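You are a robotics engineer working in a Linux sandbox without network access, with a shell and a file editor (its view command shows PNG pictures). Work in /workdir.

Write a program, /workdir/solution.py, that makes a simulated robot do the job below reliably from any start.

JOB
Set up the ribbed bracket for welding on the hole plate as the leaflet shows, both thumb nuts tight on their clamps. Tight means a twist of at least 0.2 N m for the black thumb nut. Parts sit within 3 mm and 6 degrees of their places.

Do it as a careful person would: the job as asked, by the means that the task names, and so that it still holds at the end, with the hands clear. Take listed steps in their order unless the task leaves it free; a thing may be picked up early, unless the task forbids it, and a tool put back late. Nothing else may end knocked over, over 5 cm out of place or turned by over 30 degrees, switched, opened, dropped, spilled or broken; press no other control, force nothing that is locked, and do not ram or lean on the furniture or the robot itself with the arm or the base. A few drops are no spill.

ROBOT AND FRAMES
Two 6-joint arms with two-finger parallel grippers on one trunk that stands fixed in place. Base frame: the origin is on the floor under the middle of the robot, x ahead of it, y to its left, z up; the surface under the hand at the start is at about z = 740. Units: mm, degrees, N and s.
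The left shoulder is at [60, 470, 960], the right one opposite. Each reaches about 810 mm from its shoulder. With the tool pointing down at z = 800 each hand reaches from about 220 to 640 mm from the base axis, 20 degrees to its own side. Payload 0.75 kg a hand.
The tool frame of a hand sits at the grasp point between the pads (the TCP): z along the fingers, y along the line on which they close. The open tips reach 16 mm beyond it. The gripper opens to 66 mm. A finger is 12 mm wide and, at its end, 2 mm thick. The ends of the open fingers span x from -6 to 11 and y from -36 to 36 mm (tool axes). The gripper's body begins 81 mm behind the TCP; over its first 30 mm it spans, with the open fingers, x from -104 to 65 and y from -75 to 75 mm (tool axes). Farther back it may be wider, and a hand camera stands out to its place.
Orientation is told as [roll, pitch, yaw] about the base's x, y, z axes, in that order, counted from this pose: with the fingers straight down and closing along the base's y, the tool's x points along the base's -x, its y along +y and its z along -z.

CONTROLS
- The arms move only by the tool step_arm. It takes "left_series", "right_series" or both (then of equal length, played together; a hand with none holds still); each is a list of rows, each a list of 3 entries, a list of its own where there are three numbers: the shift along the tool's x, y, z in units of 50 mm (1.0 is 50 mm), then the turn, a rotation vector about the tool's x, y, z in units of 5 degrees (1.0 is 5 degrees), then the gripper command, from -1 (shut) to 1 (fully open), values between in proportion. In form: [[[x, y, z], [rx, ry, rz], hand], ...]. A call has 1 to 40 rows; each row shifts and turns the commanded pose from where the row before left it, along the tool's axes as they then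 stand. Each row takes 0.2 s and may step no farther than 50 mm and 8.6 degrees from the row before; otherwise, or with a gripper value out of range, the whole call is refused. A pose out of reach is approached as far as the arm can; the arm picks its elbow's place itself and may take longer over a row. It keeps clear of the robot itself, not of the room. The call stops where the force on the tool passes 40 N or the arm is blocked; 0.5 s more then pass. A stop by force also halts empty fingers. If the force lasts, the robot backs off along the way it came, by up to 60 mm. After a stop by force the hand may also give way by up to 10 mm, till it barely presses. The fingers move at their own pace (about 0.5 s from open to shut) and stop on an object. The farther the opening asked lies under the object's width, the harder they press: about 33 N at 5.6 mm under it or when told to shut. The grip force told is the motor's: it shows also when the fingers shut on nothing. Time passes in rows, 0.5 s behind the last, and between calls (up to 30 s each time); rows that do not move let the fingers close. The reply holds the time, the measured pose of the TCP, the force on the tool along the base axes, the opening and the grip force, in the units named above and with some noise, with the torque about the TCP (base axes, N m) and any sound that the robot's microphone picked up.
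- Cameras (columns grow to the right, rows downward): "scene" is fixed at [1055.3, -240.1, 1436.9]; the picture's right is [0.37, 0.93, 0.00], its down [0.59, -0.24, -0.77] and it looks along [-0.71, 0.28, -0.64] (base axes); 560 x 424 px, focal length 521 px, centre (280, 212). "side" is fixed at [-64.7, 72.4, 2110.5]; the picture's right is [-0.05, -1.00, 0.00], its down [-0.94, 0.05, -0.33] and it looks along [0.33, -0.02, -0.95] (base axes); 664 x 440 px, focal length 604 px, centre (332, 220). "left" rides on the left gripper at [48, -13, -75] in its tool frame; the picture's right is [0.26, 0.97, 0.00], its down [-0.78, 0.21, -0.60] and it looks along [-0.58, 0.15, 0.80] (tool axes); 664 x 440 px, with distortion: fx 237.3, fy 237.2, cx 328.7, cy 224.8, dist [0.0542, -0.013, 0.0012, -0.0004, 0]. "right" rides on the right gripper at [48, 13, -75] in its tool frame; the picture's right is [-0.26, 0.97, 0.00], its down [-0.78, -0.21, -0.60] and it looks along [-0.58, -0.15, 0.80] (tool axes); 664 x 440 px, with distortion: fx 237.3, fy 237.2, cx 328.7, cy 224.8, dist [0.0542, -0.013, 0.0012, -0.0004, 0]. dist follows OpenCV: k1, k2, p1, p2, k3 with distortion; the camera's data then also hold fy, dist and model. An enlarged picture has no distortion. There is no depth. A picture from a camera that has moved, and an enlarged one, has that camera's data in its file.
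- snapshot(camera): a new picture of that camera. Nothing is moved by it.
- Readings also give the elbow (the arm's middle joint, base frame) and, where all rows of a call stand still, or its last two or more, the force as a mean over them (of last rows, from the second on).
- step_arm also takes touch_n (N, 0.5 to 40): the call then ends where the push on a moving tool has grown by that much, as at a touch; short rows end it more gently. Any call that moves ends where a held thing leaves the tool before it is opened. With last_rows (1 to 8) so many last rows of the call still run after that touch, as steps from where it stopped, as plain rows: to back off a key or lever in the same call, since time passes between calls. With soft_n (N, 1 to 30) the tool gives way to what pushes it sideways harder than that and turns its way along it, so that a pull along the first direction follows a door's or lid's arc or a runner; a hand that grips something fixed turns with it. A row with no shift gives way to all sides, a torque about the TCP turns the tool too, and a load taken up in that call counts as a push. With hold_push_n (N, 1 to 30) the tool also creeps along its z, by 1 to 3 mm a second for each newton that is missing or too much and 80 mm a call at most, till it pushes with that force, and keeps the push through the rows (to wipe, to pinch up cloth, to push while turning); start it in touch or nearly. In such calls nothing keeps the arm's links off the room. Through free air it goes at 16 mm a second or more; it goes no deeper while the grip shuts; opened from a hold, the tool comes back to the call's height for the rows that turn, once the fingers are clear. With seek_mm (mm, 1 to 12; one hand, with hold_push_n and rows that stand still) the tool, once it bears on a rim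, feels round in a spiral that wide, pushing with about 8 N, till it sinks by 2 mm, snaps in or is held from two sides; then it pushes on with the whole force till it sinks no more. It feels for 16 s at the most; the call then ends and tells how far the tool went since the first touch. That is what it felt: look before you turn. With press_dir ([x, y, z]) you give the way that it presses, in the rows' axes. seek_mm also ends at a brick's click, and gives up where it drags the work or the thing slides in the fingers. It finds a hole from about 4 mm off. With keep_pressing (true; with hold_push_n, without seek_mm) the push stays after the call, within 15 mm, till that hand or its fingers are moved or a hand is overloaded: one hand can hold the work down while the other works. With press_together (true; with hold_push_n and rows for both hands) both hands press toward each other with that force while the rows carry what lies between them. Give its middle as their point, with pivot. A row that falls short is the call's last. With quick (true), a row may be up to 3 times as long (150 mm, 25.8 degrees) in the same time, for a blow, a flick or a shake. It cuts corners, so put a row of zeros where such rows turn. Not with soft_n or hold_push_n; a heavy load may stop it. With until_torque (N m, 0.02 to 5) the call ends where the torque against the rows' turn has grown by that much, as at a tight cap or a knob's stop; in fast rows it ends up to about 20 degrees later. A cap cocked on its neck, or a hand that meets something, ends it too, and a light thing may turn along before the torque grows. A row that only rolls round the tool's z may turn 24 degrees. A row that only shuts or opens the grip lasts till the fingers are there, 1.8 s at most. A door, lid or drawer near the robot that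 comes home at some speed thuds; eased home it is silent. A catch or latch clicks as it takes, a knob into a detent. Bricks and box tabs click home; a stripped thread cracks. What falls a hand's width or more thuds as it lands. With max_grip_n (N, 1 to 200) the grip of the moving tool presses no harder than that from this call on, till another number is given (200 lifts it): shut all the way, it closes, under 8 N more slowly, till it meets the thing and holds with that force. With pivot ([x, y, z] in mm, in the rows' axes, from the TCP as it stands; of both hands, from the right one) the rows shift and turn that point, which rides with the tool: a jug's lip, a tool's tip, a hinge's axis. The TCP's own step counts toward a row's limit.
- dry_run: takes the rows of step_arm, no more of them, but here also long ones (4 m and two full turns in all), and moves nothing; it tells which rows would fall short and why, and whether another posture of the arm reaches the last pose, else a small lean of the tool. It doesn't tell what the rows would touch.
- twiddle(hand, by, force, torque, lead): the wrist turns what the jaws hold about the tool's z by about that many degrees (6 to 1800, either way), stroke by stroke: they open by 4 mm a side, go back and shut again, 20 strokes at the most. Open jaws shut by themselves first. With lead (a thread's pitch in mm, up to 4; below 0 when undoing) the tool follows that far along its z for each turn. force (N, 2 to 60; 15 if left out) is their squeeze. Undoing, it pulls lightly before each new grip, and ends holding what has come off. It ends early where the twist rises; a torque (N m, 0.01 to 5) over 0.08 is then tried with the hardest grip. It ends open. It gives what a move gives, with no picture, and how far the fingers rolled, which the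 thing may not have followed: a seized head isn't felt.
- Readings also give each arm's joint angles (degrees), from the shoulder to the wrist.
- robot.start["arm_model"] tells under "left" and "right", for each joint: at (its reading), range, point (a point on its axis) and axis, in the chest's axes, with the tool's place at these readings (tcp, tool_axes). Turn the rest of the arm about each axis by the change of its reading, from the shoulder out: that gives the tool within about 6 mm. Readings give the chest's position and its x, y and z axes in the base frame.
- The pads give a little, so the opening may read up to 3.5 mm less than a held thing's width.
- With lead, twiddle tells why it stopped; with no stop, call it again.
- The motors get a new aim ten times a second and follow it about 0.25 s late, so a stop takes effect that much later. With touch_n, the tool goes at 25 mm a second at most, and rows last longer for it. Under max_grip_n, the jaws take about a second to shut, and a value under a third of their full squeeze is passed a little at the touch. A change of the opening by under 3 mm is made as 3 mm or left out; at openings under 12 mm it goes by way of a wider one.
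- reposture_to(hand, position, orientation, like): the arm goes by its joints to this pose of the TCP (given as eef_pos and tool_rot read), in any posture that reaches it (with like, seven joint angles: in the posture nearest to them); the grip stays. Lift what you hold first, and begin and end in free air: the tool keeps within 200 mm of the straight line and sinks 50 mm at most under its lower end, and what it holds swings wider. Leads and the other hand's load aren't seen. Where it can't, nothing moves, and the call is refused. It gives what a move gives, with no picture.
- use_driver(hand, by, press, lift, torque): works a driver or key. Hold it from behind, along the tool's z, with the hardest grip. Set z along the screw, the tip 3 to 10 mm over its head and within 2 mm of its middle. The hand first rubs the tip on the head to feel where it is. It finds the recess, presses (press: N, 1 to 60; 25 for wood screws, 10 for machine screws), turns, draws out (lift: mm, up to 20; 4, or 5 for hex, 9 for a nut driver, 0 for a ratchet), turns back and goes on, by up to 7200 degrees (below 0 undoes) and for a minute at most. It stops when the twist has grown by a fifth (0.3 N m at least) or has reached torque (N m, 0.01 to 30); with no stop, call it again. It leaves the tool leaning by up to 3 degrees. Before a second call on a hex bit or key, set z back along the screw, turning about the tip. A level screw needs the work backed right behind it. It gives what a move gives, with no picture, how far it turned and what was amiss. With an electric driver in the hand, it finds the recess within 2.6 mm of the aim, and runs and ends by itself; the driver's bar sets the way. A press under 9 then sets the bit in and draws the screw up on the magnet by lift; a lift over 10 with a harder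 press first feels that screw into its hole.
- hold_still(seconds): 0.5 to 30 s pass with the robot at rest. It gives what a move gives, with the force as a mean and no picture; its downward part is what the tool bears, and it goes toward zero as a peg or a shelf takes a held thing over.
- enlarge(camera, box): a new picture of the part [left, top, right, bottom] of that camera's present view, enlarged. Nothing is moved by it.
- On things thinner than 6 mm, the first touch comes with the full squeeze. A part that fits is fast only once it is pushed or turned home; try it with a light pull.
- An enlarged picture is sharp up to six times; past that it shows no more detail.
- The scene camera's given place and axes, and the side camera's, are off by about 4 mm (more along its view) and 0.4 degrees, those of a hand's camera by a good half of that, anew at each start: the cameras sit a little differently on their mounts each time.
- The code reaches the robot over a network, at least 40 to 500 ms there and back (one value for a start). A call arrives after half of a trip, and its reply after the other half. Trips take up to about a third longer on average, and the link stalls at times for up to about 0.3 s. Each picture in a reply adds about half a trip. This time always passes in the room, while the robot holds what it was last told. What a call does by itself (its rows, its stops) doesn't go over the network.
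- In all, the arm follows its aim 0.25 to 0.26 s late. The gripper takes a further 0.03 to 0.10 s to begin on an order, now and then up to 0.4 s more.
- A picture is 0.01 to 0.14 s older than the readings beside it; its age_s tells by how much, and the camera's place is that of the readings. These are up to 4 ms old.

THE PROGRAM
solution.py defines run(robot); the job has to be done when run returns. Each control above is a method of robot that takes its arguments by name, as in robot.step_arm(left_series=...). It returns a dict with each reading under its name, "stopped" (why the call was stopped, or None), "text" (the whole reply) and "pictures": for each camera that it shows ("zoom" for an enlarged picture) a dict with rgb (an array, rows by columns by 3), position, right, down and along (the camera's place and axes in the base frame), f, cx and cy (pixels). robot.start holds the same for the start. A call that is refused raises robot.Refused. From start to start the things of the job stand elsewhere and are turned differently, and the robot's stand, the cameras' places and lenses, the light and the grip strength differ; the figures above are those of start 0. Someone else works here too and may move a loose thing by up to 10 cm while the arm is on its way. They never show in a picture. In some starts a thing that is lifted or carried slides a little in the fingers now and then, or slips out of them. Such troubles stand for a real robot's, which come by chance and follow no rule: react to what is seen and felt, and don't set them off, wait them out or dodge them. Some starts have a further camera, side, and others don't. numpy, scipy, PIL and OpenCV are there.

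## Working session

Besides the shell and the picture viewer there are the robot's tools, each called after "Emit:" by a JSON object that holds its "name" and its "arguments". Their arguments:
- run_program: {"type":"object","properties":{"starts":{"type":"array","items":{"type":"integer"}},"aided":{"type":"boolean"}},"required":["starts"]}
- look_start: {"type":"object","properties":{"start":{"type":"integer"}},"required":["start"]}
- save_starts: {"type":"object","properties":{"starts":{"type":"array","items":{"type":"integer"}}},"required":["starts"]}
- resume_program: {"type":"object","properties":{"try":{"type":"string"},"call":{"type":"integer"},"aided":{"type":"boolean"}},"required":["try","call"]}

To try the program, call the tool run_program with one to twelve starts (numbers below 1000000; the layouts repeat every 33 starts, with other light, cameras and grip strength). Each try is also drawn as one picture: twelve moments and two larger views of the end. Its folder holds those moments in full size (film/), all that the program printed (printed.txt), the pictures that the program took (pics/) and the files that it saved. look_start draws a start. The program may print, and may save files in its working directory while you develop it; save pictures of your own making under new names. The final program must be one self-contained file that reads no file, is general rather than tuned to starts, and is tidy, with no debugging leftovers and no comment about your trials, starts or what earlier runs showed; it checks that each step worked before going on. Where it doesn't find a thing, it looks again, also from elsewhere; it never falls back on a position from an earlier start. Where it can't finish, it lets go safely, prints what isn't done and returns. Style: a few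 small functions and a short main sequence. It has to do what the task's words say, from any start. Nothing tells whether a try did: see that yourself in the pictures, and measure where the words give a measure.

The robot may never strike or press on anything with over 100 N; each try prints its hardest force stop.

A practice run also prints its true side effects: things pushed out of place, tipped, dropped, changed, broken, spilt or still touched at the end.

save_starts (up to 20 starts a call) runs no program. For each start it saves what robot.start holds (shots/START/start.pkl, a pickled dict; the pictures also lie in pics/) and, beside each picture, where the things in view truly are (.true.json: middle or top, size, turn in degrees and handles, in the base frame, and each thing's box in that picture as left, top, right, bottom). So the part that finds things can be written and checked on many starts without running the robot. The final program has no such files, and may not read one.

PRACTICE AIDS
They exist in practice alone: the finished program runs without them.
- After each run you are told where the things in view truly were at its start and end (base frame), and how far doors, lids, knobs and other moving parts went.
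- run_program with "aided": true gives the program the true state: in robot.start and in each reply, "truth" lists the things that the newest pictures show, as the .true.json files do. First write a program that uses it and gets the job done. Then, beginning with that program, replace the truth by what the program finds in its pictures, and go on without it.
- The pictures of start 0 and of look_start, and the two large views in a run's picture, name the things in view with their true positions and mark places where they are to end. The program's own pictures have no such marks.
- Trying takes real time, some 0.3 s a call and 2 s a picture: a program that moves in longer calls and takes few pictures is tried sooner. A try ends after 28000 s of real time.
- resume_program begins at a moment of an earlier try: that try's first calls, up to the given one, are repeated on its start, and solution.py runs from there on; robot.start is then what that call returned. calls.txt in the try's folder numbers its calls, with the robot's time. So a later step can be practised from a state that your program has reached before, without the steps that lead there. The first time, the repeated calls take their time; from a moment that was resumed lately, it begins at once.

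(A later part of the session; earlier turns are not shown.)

```bash
cd /workdir; cat src/g_plan.py src/b_things.py
```

```text
# ---------------------------------------------------------------- planning grasps and routes

HOVER = 45.0
DETOUR = 6.0  # what it counts for to change hands, or to set a part down on the way
PROBES = np.array([turn(2, yaw) @ turn(1, pitch) @ DOWN @ shift(*[5 * np.sign(pitch), 0, 0] - TIP) for yaw in range(0, 360, 15)
                   for pitch in (-50, -40, -30, -20, 20, 30, 40, 50)])  # the shut fingertips' lowest edge at the origin


def tool_costs(arm, tools, openings, relief):
    """What speaks against each pose of the tool: a lean, awkward joints and, given a relief, little room."""
    lean = angle(tools[..., :3, 2], -UP)
    costs = np.where(lean < 60, (lean / 35) ** 2, np.inf)
    good = np.isfinite(costs)
    costs[good] += (strain(arm.solve(tools[good])) + strain(arm.solve(shift(0, 0, HOVER) @ tools[good]))) / 2
    good = np.isfinite(costs)
    if relief and good.any():
        openings, tools = np.broadcast_to(openings, good.shape)[good], tools[good]
        room = np.concatenate([(relief.room(apply(tools[k:k + 100], gripper_skin(openings[k:k + 100]))) - SKIN_ROOM).min(1)
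                               for k in range(0, len(tools), 100)])
        costs[good] += np.where(room > 0.3, 3 * ramp(-room, -4, 0) ** 2, np.inf) + into_leaflet(*arm.balls(arm.solve(tools))) / 15
    return costs


def grasp_costs(arm, kind, pose, grasps, relief, taking, side=0):
    """For each grasp of a part that is taken from or left in a pose: the least cost over its symmetries, and the tool's pose.

    With a side, the whole gripper has to keep to that half of the part.
    """
    local = kind.turns[:, None] @ [grasp.approach if taking else grasp.pose for grasp in grasps]
    costs = tool_costs(arm, pose @ local, [grasp.opening for grasp in grasps], relief)
    if side:
        costs[(side * apply(local, HULL)[..., 0]).min(-1) < 2.5] = np.inf
    if kind is NUT and pose[2, 3] > 10:
        costs = np.max([np.roll(costs, -k, 0) for k in range(-4, 1)], 0)
    best = costs.argmin(0), np.arange(len(grasps))
    return costs[best], pose @ local[best]


def pick_cost(cell, kind, pose, relief):
    """What speaks against taking a part from a pose, for the better arm."""
    return min((grasp_costs(arm, kind, pose, kind.grasps, relief, True)[0] + kind.costs).min() for arm in cell.arms)


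def finish_costs(cell, arm, part, place, grasps):
    """The costs and the poses of the tool for letting a part go in its place."""
    relief = cell.relief(part, also=[(part.kind.shape, place)])
    costs, tools = grasp_costs(arm, part.kind, shift(0, 0, part.kind.drop) @ place, grasps, relief, False)
    return costs, shift(0, 0, -part.kind.drop) @ tools


def built_before(kind):
    """The bodies that stand on the hole plate by the time a kind of part is due."""
    return [(earlier.shape, place) for earlier, places in itertools.takewhile(lambda step: step[0] is not kind, LEAFLET) for place in places]


def hemmed_in(cell, part):
    """Whether what is built before a part is due would make it hard to take from where it lies."""
    now, later = (pick_cost(cell, part.kind, part.pose, cell.relief(also=also)) for also in ([], built_before(part.kind)))
    return later > 5 and later >= now + 2


def meeting_poses(arm, kind):
    """Poses low over the table in which a large part can pass from the arm to the other one."""
    middle = apply(arm.base, np.zeros(3))[1]
    return [shift(x, middle + y, 50) @ turn(2, yaw - 90 * arm.side) for x in (-170, -140, -110) for y in (-50, 0, 50)
            for yaw in range(-40, 41, 20) if kind.shape.radius > 35]


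def resting_poses(cell, part, arm):
    """Poses on free spots of the table in front of the robot."""
    kind, relief, spots = part.kind, cell.relief(part), apply(arm.base, grid((270, -200), (560, 201), 12))
    spots[:, 2] = TABLE
    for rest in kind.rests:
        for yaw in [0] if spins_freely(kind, rest) else range(0, 360, 45):
            attitude = turn(2, yaw) @ rest
            corners = apply(attitude, thinned(kind.shape.solid, 60))
            covered = spots[:, None] + np.vstack([corners, corners + 12 * unit(corners)])
            free = spots[((relief.height(covered, -1) <= TABLE) & (covered[..., 0] > TABLE_AREA[0, 0] + 25)).all(1)]
            for ideal in apply(arm.base, [(360, 0, 740), (400, 120, 740), (400, -120, 740)]) if len(free) else ():
                yield shift(*free[norm(free - ideal, axis=1).argmin()]) @ attitude


class Leg:
    """A planned move of a part by one arm with one grasp, as far as the pose `end` of the tool."""

    def __init__(self, cost, arm=None, grasp=None, end=None, then=None):
        self.cost, self.arm, self.grasp, self.end, self.then = cost, arm, grasp, end, then


def detour(cell, part, arm, grasps, so_far, finishes, aloft, pose, relief):
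    """The best way on by a stopover, aloft or on the table, for an arm that holds a part in one of the grasps."""
    kind = part.kind
    costs, tools = grasp_costs(arm, kind, shift(0, 0, 3) @ pose, grasps, relief, False, -aloft)
    best, onward = np.argmin(so_far + costs), np.inf
    for taker in [arm.other] if aloft else cell.arms:
        useful = np.flatnonzero(np.isfinite(finishes[taker]))
        if len(useful) and np.isfinite(so_far + costs).any():
            takes, _ = grasp_costs(taker, kind, pose, [kind.grasps[k] for k in useful], relief, True, aloft)
            onward = min(onward, (takes + finishes[taker][useful]).min())
    rolls = 0 if aloft or np.allclose(pose[2, :3], kind.rests[0][2, :3]) and kind not in (WEB, RIB) else DETOUR
    return Leg(DETOUR + rolls + so_far[best] + costs[best] + onward, arm, grasps[best], tools[best], "hand over" if aloft else "set down")


def best_detour(cell, part, place, options, to_beat):
    """The best move to a stopover on the way to the place; with no place, to where the part is easy to take again."""
    kind, best = part.kind, to_beat
    finishes = {arm: kind.costs + (0 if place is None else finish_costs(cell, arm, part, place, kind.grasps)[0]) for arm in cell.arms}
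    trials = [(*option, finishes, False, pose) for option in options for pose in resting_poses(cell, part, option[0])]
    trials += [(*option, finishes, True, pose) for option in options for pose in meeting_poses(option[0], kind) if place is not None]
    bounds = np.array([detour(cell, part, *trial, None).cost for trial in trials])
    for k in np.argsort(bounds)[:25]:
        if bounds[k] + 1 < best.cost:
            leg = detour(cell, part, *trials[k], cell.relief(part, also=[(kind.shape, trials[k][-1]), *built_before(kind)]))
            best = min(best, leg, key=lambda leg: leg.cost)
    return best


def best_leg(cell, part, place, options):
    """The best next move, out of options (arm, grasps, their costs so far): to the part's place or to a stopover."""
    best = Leg(np.inf)
    for arm, grasps, so_far in options if place is not None else ():
        costs, tools = finish_costs(cell, arm, part, place, grasps)
        k = np.argmin(so_far + costs)
        best = min(best, Leg(so_far[k] + costs[k], arm, grasps[k], tools[k], "fit"), key=lambda leg: leg.cost)
    if best.cost > DETOUR + 4 and not engaged(part, place):
        best = best_detour(cell, part, place, options, best)
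    return best if best.arm or place is None else best_leg(cell, part, None, options)


def plan_carry(cell, arm, place):
    """The next leg for the part that an arm holds."""
    return best_leg(cell, arm.part, place, [(arm, [arm.grasp.slipped(inv(arm.hold))], np.zeros(1))])


def plan_pick(cell, part, place, arms, side=0):
    """The first leg for a part that one of the arms has yet to take, and the pose of the tool that takes it."""
    kind, relief, options, tools = part.kind, cell.relief(part, also=[part.body]), [], {}
    for arm in arms:
        costs, poses = grasp_costs(arm, kind, part.pose, kind.grasps, relief, True, side)
        costs += kind.costs + part.failures * RANDOM.random(len(costs))
        useful = np.flatnonzero(np.isfinite(costs))
        tools.update({(arm, kind.grasps[k]): poses[k] for k in useful})
        if len(useful):
            options.append((arm, [kind.grasps[k] for k in useful], costs[useful]))
    leg = best_leg(cell, part, place, options) if options else Leg(np.inf)
    return leg, tools.get((leg.arm, leg.grasp))


def towed(kind, pose, hole, pull):
    """Where a part ends up when it is pulled along by a hole: its other end trails."""
    lever = 1.7 * (hole - apply(pose, kind.shape.middle)) * [1, 1, 0]
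    skew = np.arctan2(np.cross(lever, pull)[2], lever @ pull)
    swing = np.degrees(skew - 2 * np.arctan(np.tan(skew / 2) * np.exp(-norm(pull) / norm(lever)))) if norm(lever) > 30 else 0
    return motion(np.r_[pull, 0, 0, swing], hole) @ pose


def slide_cost(kind, poses, relief):
    """What speaks against sliding a part through the poses: things in its way or near it, or coming off what bears it."""
    points = apply(np.array(poses), thinned(kind.shape.solid, 400))
    points[..., 2] += np.quantile(relief.height(points[0]) - points[0, :, 2], 0.99)
    blocked, brushed, borne = ((relief.height(points, level) > points[..., 2] + higher).mean(1) for level, higher in ((0, 3), (2, 3), (0, -3)))
    leaflet = into_leaflet(points)
    if blocked.max() > blocked[0] + 0.01:
        return np.inf
    return 60 * (brushed.max() - brushed[0]) + 5 * (1 - borne.min() / borne[0]) + (leaflet.max() - leaflet[0]) / 10


def tows_from(cell, kind, pose, relief):
    """Ways to pull a part on from a pose: the cost, where it ends up, and (arm, pose of the tool, hole, pull)."""
    corners = apply(pose, kind.shape.corners)
    for hole, way, length in itertools.product(apply(pose, kind.holes), circle(2)[::2], (15, 30, 50, 85)):
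        pulls = np.outer(np.linspace(0, length, 6), [*way, 0])
        poses, may_tip = [towed(kind, pose, hole, pull) for pull in pulls], np.ptp(corners[:, :2] @ way) < 1.8 * kind.height
        pushes = ramp((apply(pose, kind.shape.middle) - hole) @ pulls[-1], 0, 2000)
        cost = slide_cost(kind, poses, relief) + length / 50 + 5 * may_tip + pushes
        if np.isfinite(cost):
            tools = np.array([shift(*hole + pull) @ PROBES for pull in pulls[[0, -1]]])
            costs = np.array([tool_costs(arm, tools, 0, relief).max(0) for arm in cell.arms])
            arm, probe = np.unravel_index(costs.argmin(), costs.shape)
            if np.isfinite(costs.min()):
                yield cost + costs.min() / 2, poses[-1], (cell.arms[arm], tools[0, probe], hole, pulls[-1])


def plan_tow(cell, part):
    """If a part is very hard to take, the first of up to three pulls that get it to a better spot."""
    kind, relief, chains, plan = part.kind, cell.relief(part), [(0, part.pose, None)], None
    to_beat = pick_cost(cell, kind, part.pose, cell.relief()) + min(part.failures, 3) - DETOUR
    for pulls in range(3):
        if to_beat < 5 + 3 * pulls or part.pose[2, 2] < 0.9:
            break
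        chains = [(so_far + cost + (2 + part.failures) * RANDOM.random(), end, first or tow)
                  for so_far, pose, first in chains for cost, end, tow in tows_from(cell, kind, pose, relief)]
        for so_far, end, first in chains:
            if so_far < to_beat and (total := so_far + pick_cost(cell, kind, end, relief)) < to_beat:
                to_beat, plan = total, first
        chains = [chains[k] for k in RANDOM.permutation(len(chains))[:20]]
    return plan
# ---------------------------------------------------------------- the gripper (tool axes)

TIP = np.array([3.0, 0.0, 16.0])
OPEN = 66.0
FINGER = [(16, -2, 8, 0, 3), (-15, -13.5, 14.5, 3, 16.5), (-34, -21, 19, 4.8, 22), (-43, -26, 28, 5.7, 24),
          (-53, -30, 29, 6.5, 25), (-72, -25, 22, 7, 26)]  # sections: z, x from, x to, y from, y to
BODY = [([(-26, -72), (24, -72), (32, -94), (32, -101), (-36, -101), (-36, -94)], 76),
        ([(-40, -100), (-104, -92), (-116, -118), (-74, -139), (-40, -133)], 25),
        ([(20, -86), (46, -75), (57, -69), (66, -84), (52, -93), (20, -93)], 22),
        ([(-36, -101), (20, -101), (38, -135), (38, -200), (-30, -200)], 32)]  # outlines in x and z, half widths
FINGER_BLOCKS = [(np.array([(x, side * y, z) for z, *span in pair for x in span[:2] for y in span[2:]], float), side)
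                 for pair in zip(FINGER, FINGER[1:]) for side in (-1, 1)]
BLOCKS = FINGER_BLOCKS + [(np.array([(x, y, z) for x, z in loop for y in (-half, half)], float), 0) for loop, half in BODY]
SKIN = np.vstack([np.c_[points, np.full(len(points), side)] for corners, side in BLOCKS
                  for points in [hull_points(corners, np.interp(corners[:, 2].max(), [-100, -30, 16], [18, 10, 4]))]])
SKIN_ROOM = np.minimum((TIP[2] - SKIN[:, 2]) * 0.06, 6)


def gripper_skin(opening):
    """Points on the gripper at an opening, or at each of an array of openings."""
    return SKIN[:, :3] + np.multiply.outer(opening, np.outer(SKIN[:, 3], [0, 0.5, 0]))


HULL = gripper_skin(OPEN)[ConvexHull(gripper_skin(OPEN)).vertices]


class Fingertips:
    """The edges of the open fingertips that the hand's own camera sees; it can be fitted like a Shape."""

    def __init__(self):
        lines = [((7.8, 0, 16), (-1.6, 0, 16), 12), ((-1.6, 0, 16), (-21.9, 5.6, -40), 50), ((7.8, 3.1, 16), (14.2, 16.4, -15), 30)]
        rows = []
        for side, (start, end, count) in itertools.product((-1, 1), lines):
            start, end = ((np.array(p) + [0, OPEN / 2, 0]) * [1, side, 1] for p in (start, end))
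            rows += [np.r_[start + share * (end - start), unit(end - start), UP, -UP, 1] for share in np.linspace(0.08, 0.92, count)]
        self.edges = np.array(rows)

    def hides(self, pose, points, eye):
        return np.zeros(len(points), bool)


# ---------------------------------------------------------------- the station and the parts

TABLE = -25.0
ACROSS = turn(2, 90)
ON_EDGE = turn(0, 90)
DOWN = turn(1, 180)
STUD_HEIGHT = 28.6

HOLE_PLATE = Shape(Slab([(outline(140, 290, 5), 0, 0)] + [(circle(16.3, x, y), 0, 1.05) for x in (-50, 0, 50)
                                                          for y in range(-125, 126, 50) if x or abs(y) < 100], TABLE, 0),
                   *(Slab([(circle(8, 0, y), 0, 1.1)], 0, STUD_HEIGHT) for y in (-125, 125)), spacing=2)
RACK_SLOTS = {"web": [shift(-20, 290, -15.5) @ ACROSS], "rib": [shift(58, 290 + y, -20) for y in (-66, -22, 22, 66)]}
FURNITURE = [(25, 290, 150, 200, 5), (-20, 290, 14, 112, 24), *((58, 290 + y, 58, 14, 22) for y in (-66, -22, 22, 66)),
             (-140, 220, 44, 220, 10), (-150, 35.5, 93, 19, 10), (-15, -265, 300, 16, 10), (-15, -355, 300, 16, 10)]  # x, y, sizes
FURNITURE_BLOCKS = [np.array([(*corner, TABLE + z) for corner in outline(length, width, 0, x, y) for z in (0, height)])
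                    for x, y, length, width, height in FURNITURE]
LEAFLET_BLOCK = np.array([(x, y, z) for x, z in ((230, TABLE), (330, TABLE), (350, 200)) for y in (-260, 260)])
TABLE_AREA = np.array([(-250, -560), (290, 560)])


def plate_shape(length, thickness, hole, hole_at, slotted):
    holes = [(circle(hole, x), 0.75, 0.75) for x in (-hole_at, hole_at)]
    slots = [(outline(20.4, 4.4, 0, x), 0.75, 0.75) for x in (-32, 32) if slotted]
    return Shape(Slab([(outline(length, 56, 5), 0, 0), *holes, *slots], 0, thickness), spacing=1.6)


def sheet_shape(half):
    """An upright sheet, 4 mm thick, from the right half of its outline."""
    half = np.array(half, float)
    return Shape(Slab([(np.vstack([half, half[::-1] * [-1, 1]]), 0.15, 0.15)], -1.95, 1.95, ON_EDGE))


def web_shape():
    tab = [(22, 0), (22, -3.5), (23, -4.5), (41, -4.5), (42, -3.5), (42, 0)]
    slot = [(3.7, 50), (2.3, 48.6), (2.3, 24.7), (-2.3, 24.7), (-2.3, 48.6), (-3.7, 50)]
    return sheet_shape([*tab, (62, 0), (62, 50), *((48 + x, z) for x, z in slot), *((x, 50 - z) for x, z in tab[::-1]),
                        *((16 + x, z) for x, z in slot)])


class Grasp:
    """A way to hold a part: the tool's pose in the part's frame, the width held and what speaks against it.

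    With a roll, the tool comes at the part askew, and the part tilts into line as the fingers close.
    """

    def __init__(self, point, closing, pitch, depth, width, cost, slack=13, roll=0):
        self.pose, self.approach = (shift(*point) @ closing @ turn(0, askew) @ turn(1, pitch) @ DOWN @ shift(*(depth * UP - TIP))
                                    for askew in (0, roll))
        self.point, self.width, self.cost = np.array(point, float), width, cost
        self.opening = min(width + slack, OPEN)

    def slipped(self, pose):
        """The same grasp with the tool in another pose on the part."""
        grasp = copy.copy(self)
        grasp.pose = grasp.approach = pose
        return grasp


def pinches(point, width, depth=3.0, closing=SAME, cost=0.0, pitches=range(-180, 180, 10)):
    """Grasps that close along the y of the closing axes, leaning about that line by each of the pitches."""
    return [Grasp(point, closing, pitch, depth, width, cost) for pitch in pitches]


def nips(top, width, closing=SAME):
    """Shallow, leaning grasps at a part's top, for where the fingers have no room to get further down."""
    return [Grasp(top + higher * UP, closing, side * pitch, 4.5, width, 3 + higher, 9)
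            for higher in (-2.5, 0, 2) for side in (-1, 1) for pitch in range(25, 56, 5)]


def edge_pinches(point, width, thickness, closing=SAME, cost=0.0):
    """Grasps across a plate from the z side of the closing axes, the fingertips level with its far face or past it."""
    return [Grasp(point, closing, pitch, (thickness / 2 + past - 5 * abs(np.sin(lean))) / np.cos(lean), width, cost + shallow)
            for pitch in range(-55, 56, 5) for lean in [np.radians(pitch)] for past, shallow in ((-0.6, 3), (3, 0.5), (5.5, 0))]


class Kind:
    """What is known of a kind of part.

    turns: its symmetries; rests: the attitudes in which it can lie, the usual one first; entry: the height over its
    place at which it meets its mate; play: the sideways error allowed there; drop: how far it may slide down by itself;
    holes: the middles of the holes in its upper face.
    """

    def __init__(self, name, shape, mass, tint, turns, rests, grasps, entry, play, drop=0.0, holes=()):
        self.name, self.shape, self.mass, self.tint, self.turns = name, shape, mass, tint, np.array(turns)
        self.entry, self.play, self.drop, self.holes = entry, play, drop, np.array(holes, float)
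        self.rests = [shift(*-apply(rest, shape.middle)[:2], -apply(rest, shape.corners)[:, 2].min()) @ rest for rest in rests]
        self.height = apply(self.rests[0], shape.corners)[:, 2].max()
        self.grasps = [grasp for grasp in grasps if self.admits(grasp)]
        self.costs = np.array([grasp.cost for grasp in self.grasps])

    def admits(self, grasp):
        skin = apply(grasp.pose, gripper_skin(grasp.width + 3))
        return (self.shape.distance(skin) > 0.3 + SKIN_ROOM * (SKIN[:, 3] == 0)).all()


def plate_kind(name, length, thickness, hole, hole_at, mass, tint, entry, play, drop):
    grasps = [grasp for x in (0, -7, 7, -14, 14, -24, 24)
              for grasp in edge_pinches((x, 0, thickness / 2), 56, thickness, cost=(x / 12) ** 2)]
    return Kind(name, plate_shape(length, thickness, hole, hole_at, tint == "steel"), mass, tint, HALF_TURNS, [SAME], grasps,
                entry, play, drop, holes=[(x, 0, thickness) for x in (-hole_at, hole_at)])


def sheet_grasps(places, spans):
    """Grasps by the faces at the given places, and by the edges (closing axes, width) for a sheet that lies flat."""
    faces = [grasp for x, z in places for grasp in pinches((x, 0, z), 4, 5, cost=abs(x) / 30, pitches=range(-90, 91, 5))]
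    return faces + [grasp for closing, width in spans for side in (0, 180)
                    for grasp in edge_pinches((0, 0, 25), width, 4, ON_EDGE @ turn(0, side) @ closing, cost=3)[::3]]


def round_grasps(diameter, middle, top):
    askew = [Grasp((top - lower) * UP, turn(2, yaw), side * pitch, 4.5, diameter, 7 - lower, 8, roll) for lower in (0, 2)
             for yaw in (0, 7.5) for side in (-1, 1) for pitch in range(30, 51, 5) for roll in (-10, 10)]
    return (pinches(middle * UP, diameter, pitches=range(-110, 111, 5)) + pinches((top - 8) * UP, diameter, pitches=range(115, 246, 5))
            + nips(top * UP, diameter) + askew)


def clamp_grasps():
    """Grasps across the strap clamp's width, length and thickness."""
    return (pinches((6, 0, 15.5), 24, 3) + pinches((6, 0, 15.5), 24, 3, turn(2, 180)) + nips(np.array([6, 0, 21]), 24)
            + [grasp for closing in (ACROSS, inv(ACROSS)) for z in (15, 17.5) for grasp in pinches((8.5, 0, z), 55, 2, closing, 3)]
            + [grasp for side in (90, -90) for grasp in pinches((10, 0, 15), 12, 3, turn(0, side), cost=3)])


HALF_TURNS = turn(2, [0, 180])
SPINS = turn(2, np.arange(0, 360, 15))
LYING, UPTURNED = turn(1, 90), turn(1, 180)
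FLAT = [turn(0, 90)]

PIN = Kind("locating pin", Shape(Slab([(circle(16), 1.5, 1.5)], 0, 52)), 0.08, "brass",
           [*SPINS, *(shift(0, 0, 52) @ UPTURNED @ SPINS)], [SAME, LYING], pinches((0, 0, 40), 16, 4), 25, 1.4, drop=4)
COPPER = plate_kind("copper plate", 200, 4, 16.5, 75, 0.39, "copper", 27, 1.4, 6)
FOOT = plate_kind("foot plate", 200, 5, 16.5, 75, 0.41, "steel", 23, 1.4, 6)
TOP = plate_kind("top plate", 150, 6, 12.5, 59, 0.37, "steel", 4.5, 0.8, 0)
CLAMP = Kind("strap clamp", Shape(Slab([(outline(55, 24, 3, 8.5), 0, 0), (circle(8.5), 0.6, 0.6)], 9, 21),
                                  Slab([(outline(8.5, 22, 0, -14.5), 0, 0)], 0, 9)), 0.1, "orange",
             [SAME], [turn(1, 11), turn(0, 90), turn(0, -90), UPTURNED, turn(1, -90)],
             clamp_grasps(), STUD_HEIGHT - 9, 1.1, 6, holes=[(0, 0, 21)])
NUT = Kind("thumb nut", Shape(Slab([(circle(27.4), 0, 0), (circle(8.4), 0, 0.5)], 5, 16),
                              Slab([(circle(18), 0, 0), (circle(8.4), 0.5, 0)], 0, 5)), 0.04, "black",
           SPINS, [SAME, LYING], round_grasps(27.4, 11, 16), STUD_HEIGHT - 21, 0.8, holes=[(0, 0, 16)])
WEB = Kind("web", web_shape(), 0.19, "steel", HALF_TURNS, FLAT,
           sheet_grasps([(0, 35), (-30, 37), (30, 37)], [(SAME, 50)]), 4.5, 0.8)
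RIB = Kind("rib", sheet_shape([(2.3, 25.3), (2.3, 1.4), (3.7, 0), (27, 0), (27, 50)]), 0.08, "steel", HALF_TURNS,
           FLAT, sheet_grasps([(0, 39), (-13, 39), (13, 39)], [(SAME, 50), (ACROSS, 54), (inv(ACROSS), 54)]), 50, 1.0)
BOSS = Kind("weld boss", Shape(Slab([(circle(22), 0, 0.8), (circle(8), 0, 0.6)], 0, 14),
                               Slab([(circle(12), 1.2, 0), (circle(8), 0.3, 0)], -6, 0)), 0.04, "steel",
            SPINS, [SAME, LYING], round_grasps(22, 8, 14), 6, 1.0, holes=[(0, 0, 14)])

WAISTS = {NUT: 10.5, BOSS: 7.0}  # the height of the middle of the wide part

LEAFLET = [(PIN, [shift(0, y, TABLE) for y in (-75, 75)]),
           (COPPER, [ACROSS]),
           (FOOT, [shift(0, 0, 4) @ ACROSS]),
           (CLAMP, [shift(0, -125, 0) @ ACROSS, shift(0, 125, 0) @ inv(ACROSS)]),
           (NUT, [shift(0, y, 21) for y in (-125, 125)]),
           (WEB, [shift(0, 0, 9) @ ACROSS]),
           (RIB, [shift(0, y, 9) for y in (-48, -16, 16, 48)]),
           (TOP, [shift(0, 0, 59) @ ACROSS]),
           (BOSS, [shift(0, y, 65) for y in (-59, 59)])]


class Part:
    """One part: its pose (None while it is lost), the pose that it was lost from, and the place that it is fitted in."""

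    def __init__(self, kind):
        self.kind, self.failures, self.tight = kind, 0, False
        self.pose = self.last_pose = self.place = None

    def lose(self):
        self.pose, self.last_pose = None, self.pose

    def ground(self):
        """Raise a pose that was measured as reaching into the table."""
        if self.pose is not None:
            self.pose = shift(0, 0, max(TABLE - apply(self.pose, self.kind.shape.corners)[:, 2].min(), 0)) @ self.pose

    @property
    def body(self):
        return self.kind.shape, self.pose

    @property
    def middle(self):
        return apply(self.pose, self.kind.shape.middle)


def spins_freely(kind, pose):
    return len(kind.turns) > 2 and abs(pose[2, 2]) > 0.95


def turned_over(kind, pose):
    """A nut or a boss with its wide part in the same spot, and its collar on the other side."""
    return pose @ shift(0, 0, 2 * WAISTS[kind]) @ UPTURNED


def nearest_twin(kind, place, pose):
    """Of the poses that count as the place, the one nearest to the given pose."""
    twin = min(place @ kind.turns, key=lambda twin: norm(gap(twin, pose)[3:]))
    return twin @ turn(2, gap(SAME, inv(twin) @ pose)[5]) if spins_freely(kind, twin) else twin


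def misfit(kind, pose, place):
    """How far a part's corners are from where they are in the place: sideways, and in height."""
    offsets = abs(apply(pose, kind.shape.corners) - apply(nearest_twin(kind, place, pose), kind.shape.corners))
    return norm(offsets[:, :2], axis=1).max(), offsets[:, 2].max()


def sits(part, place):
    return max(misfit(part.kind, part.pose, place)) < 2.5


def engaged(part, place):
    """Whether a part is on or in its mate, so that it only has to be pushed or screwed further down."""
    sideways, upward = (np.inf, np.inf) if place is None else misfit(part.kind, part.pose, place)
    return sideways < 4 and upward < part.kind.entry + (3 if part.kind is NUT else -6)


class Mishap(Exception):
    """A step did not go as planned."""


class Halt(Mishap):
    """The robot has stopped a move."""
```

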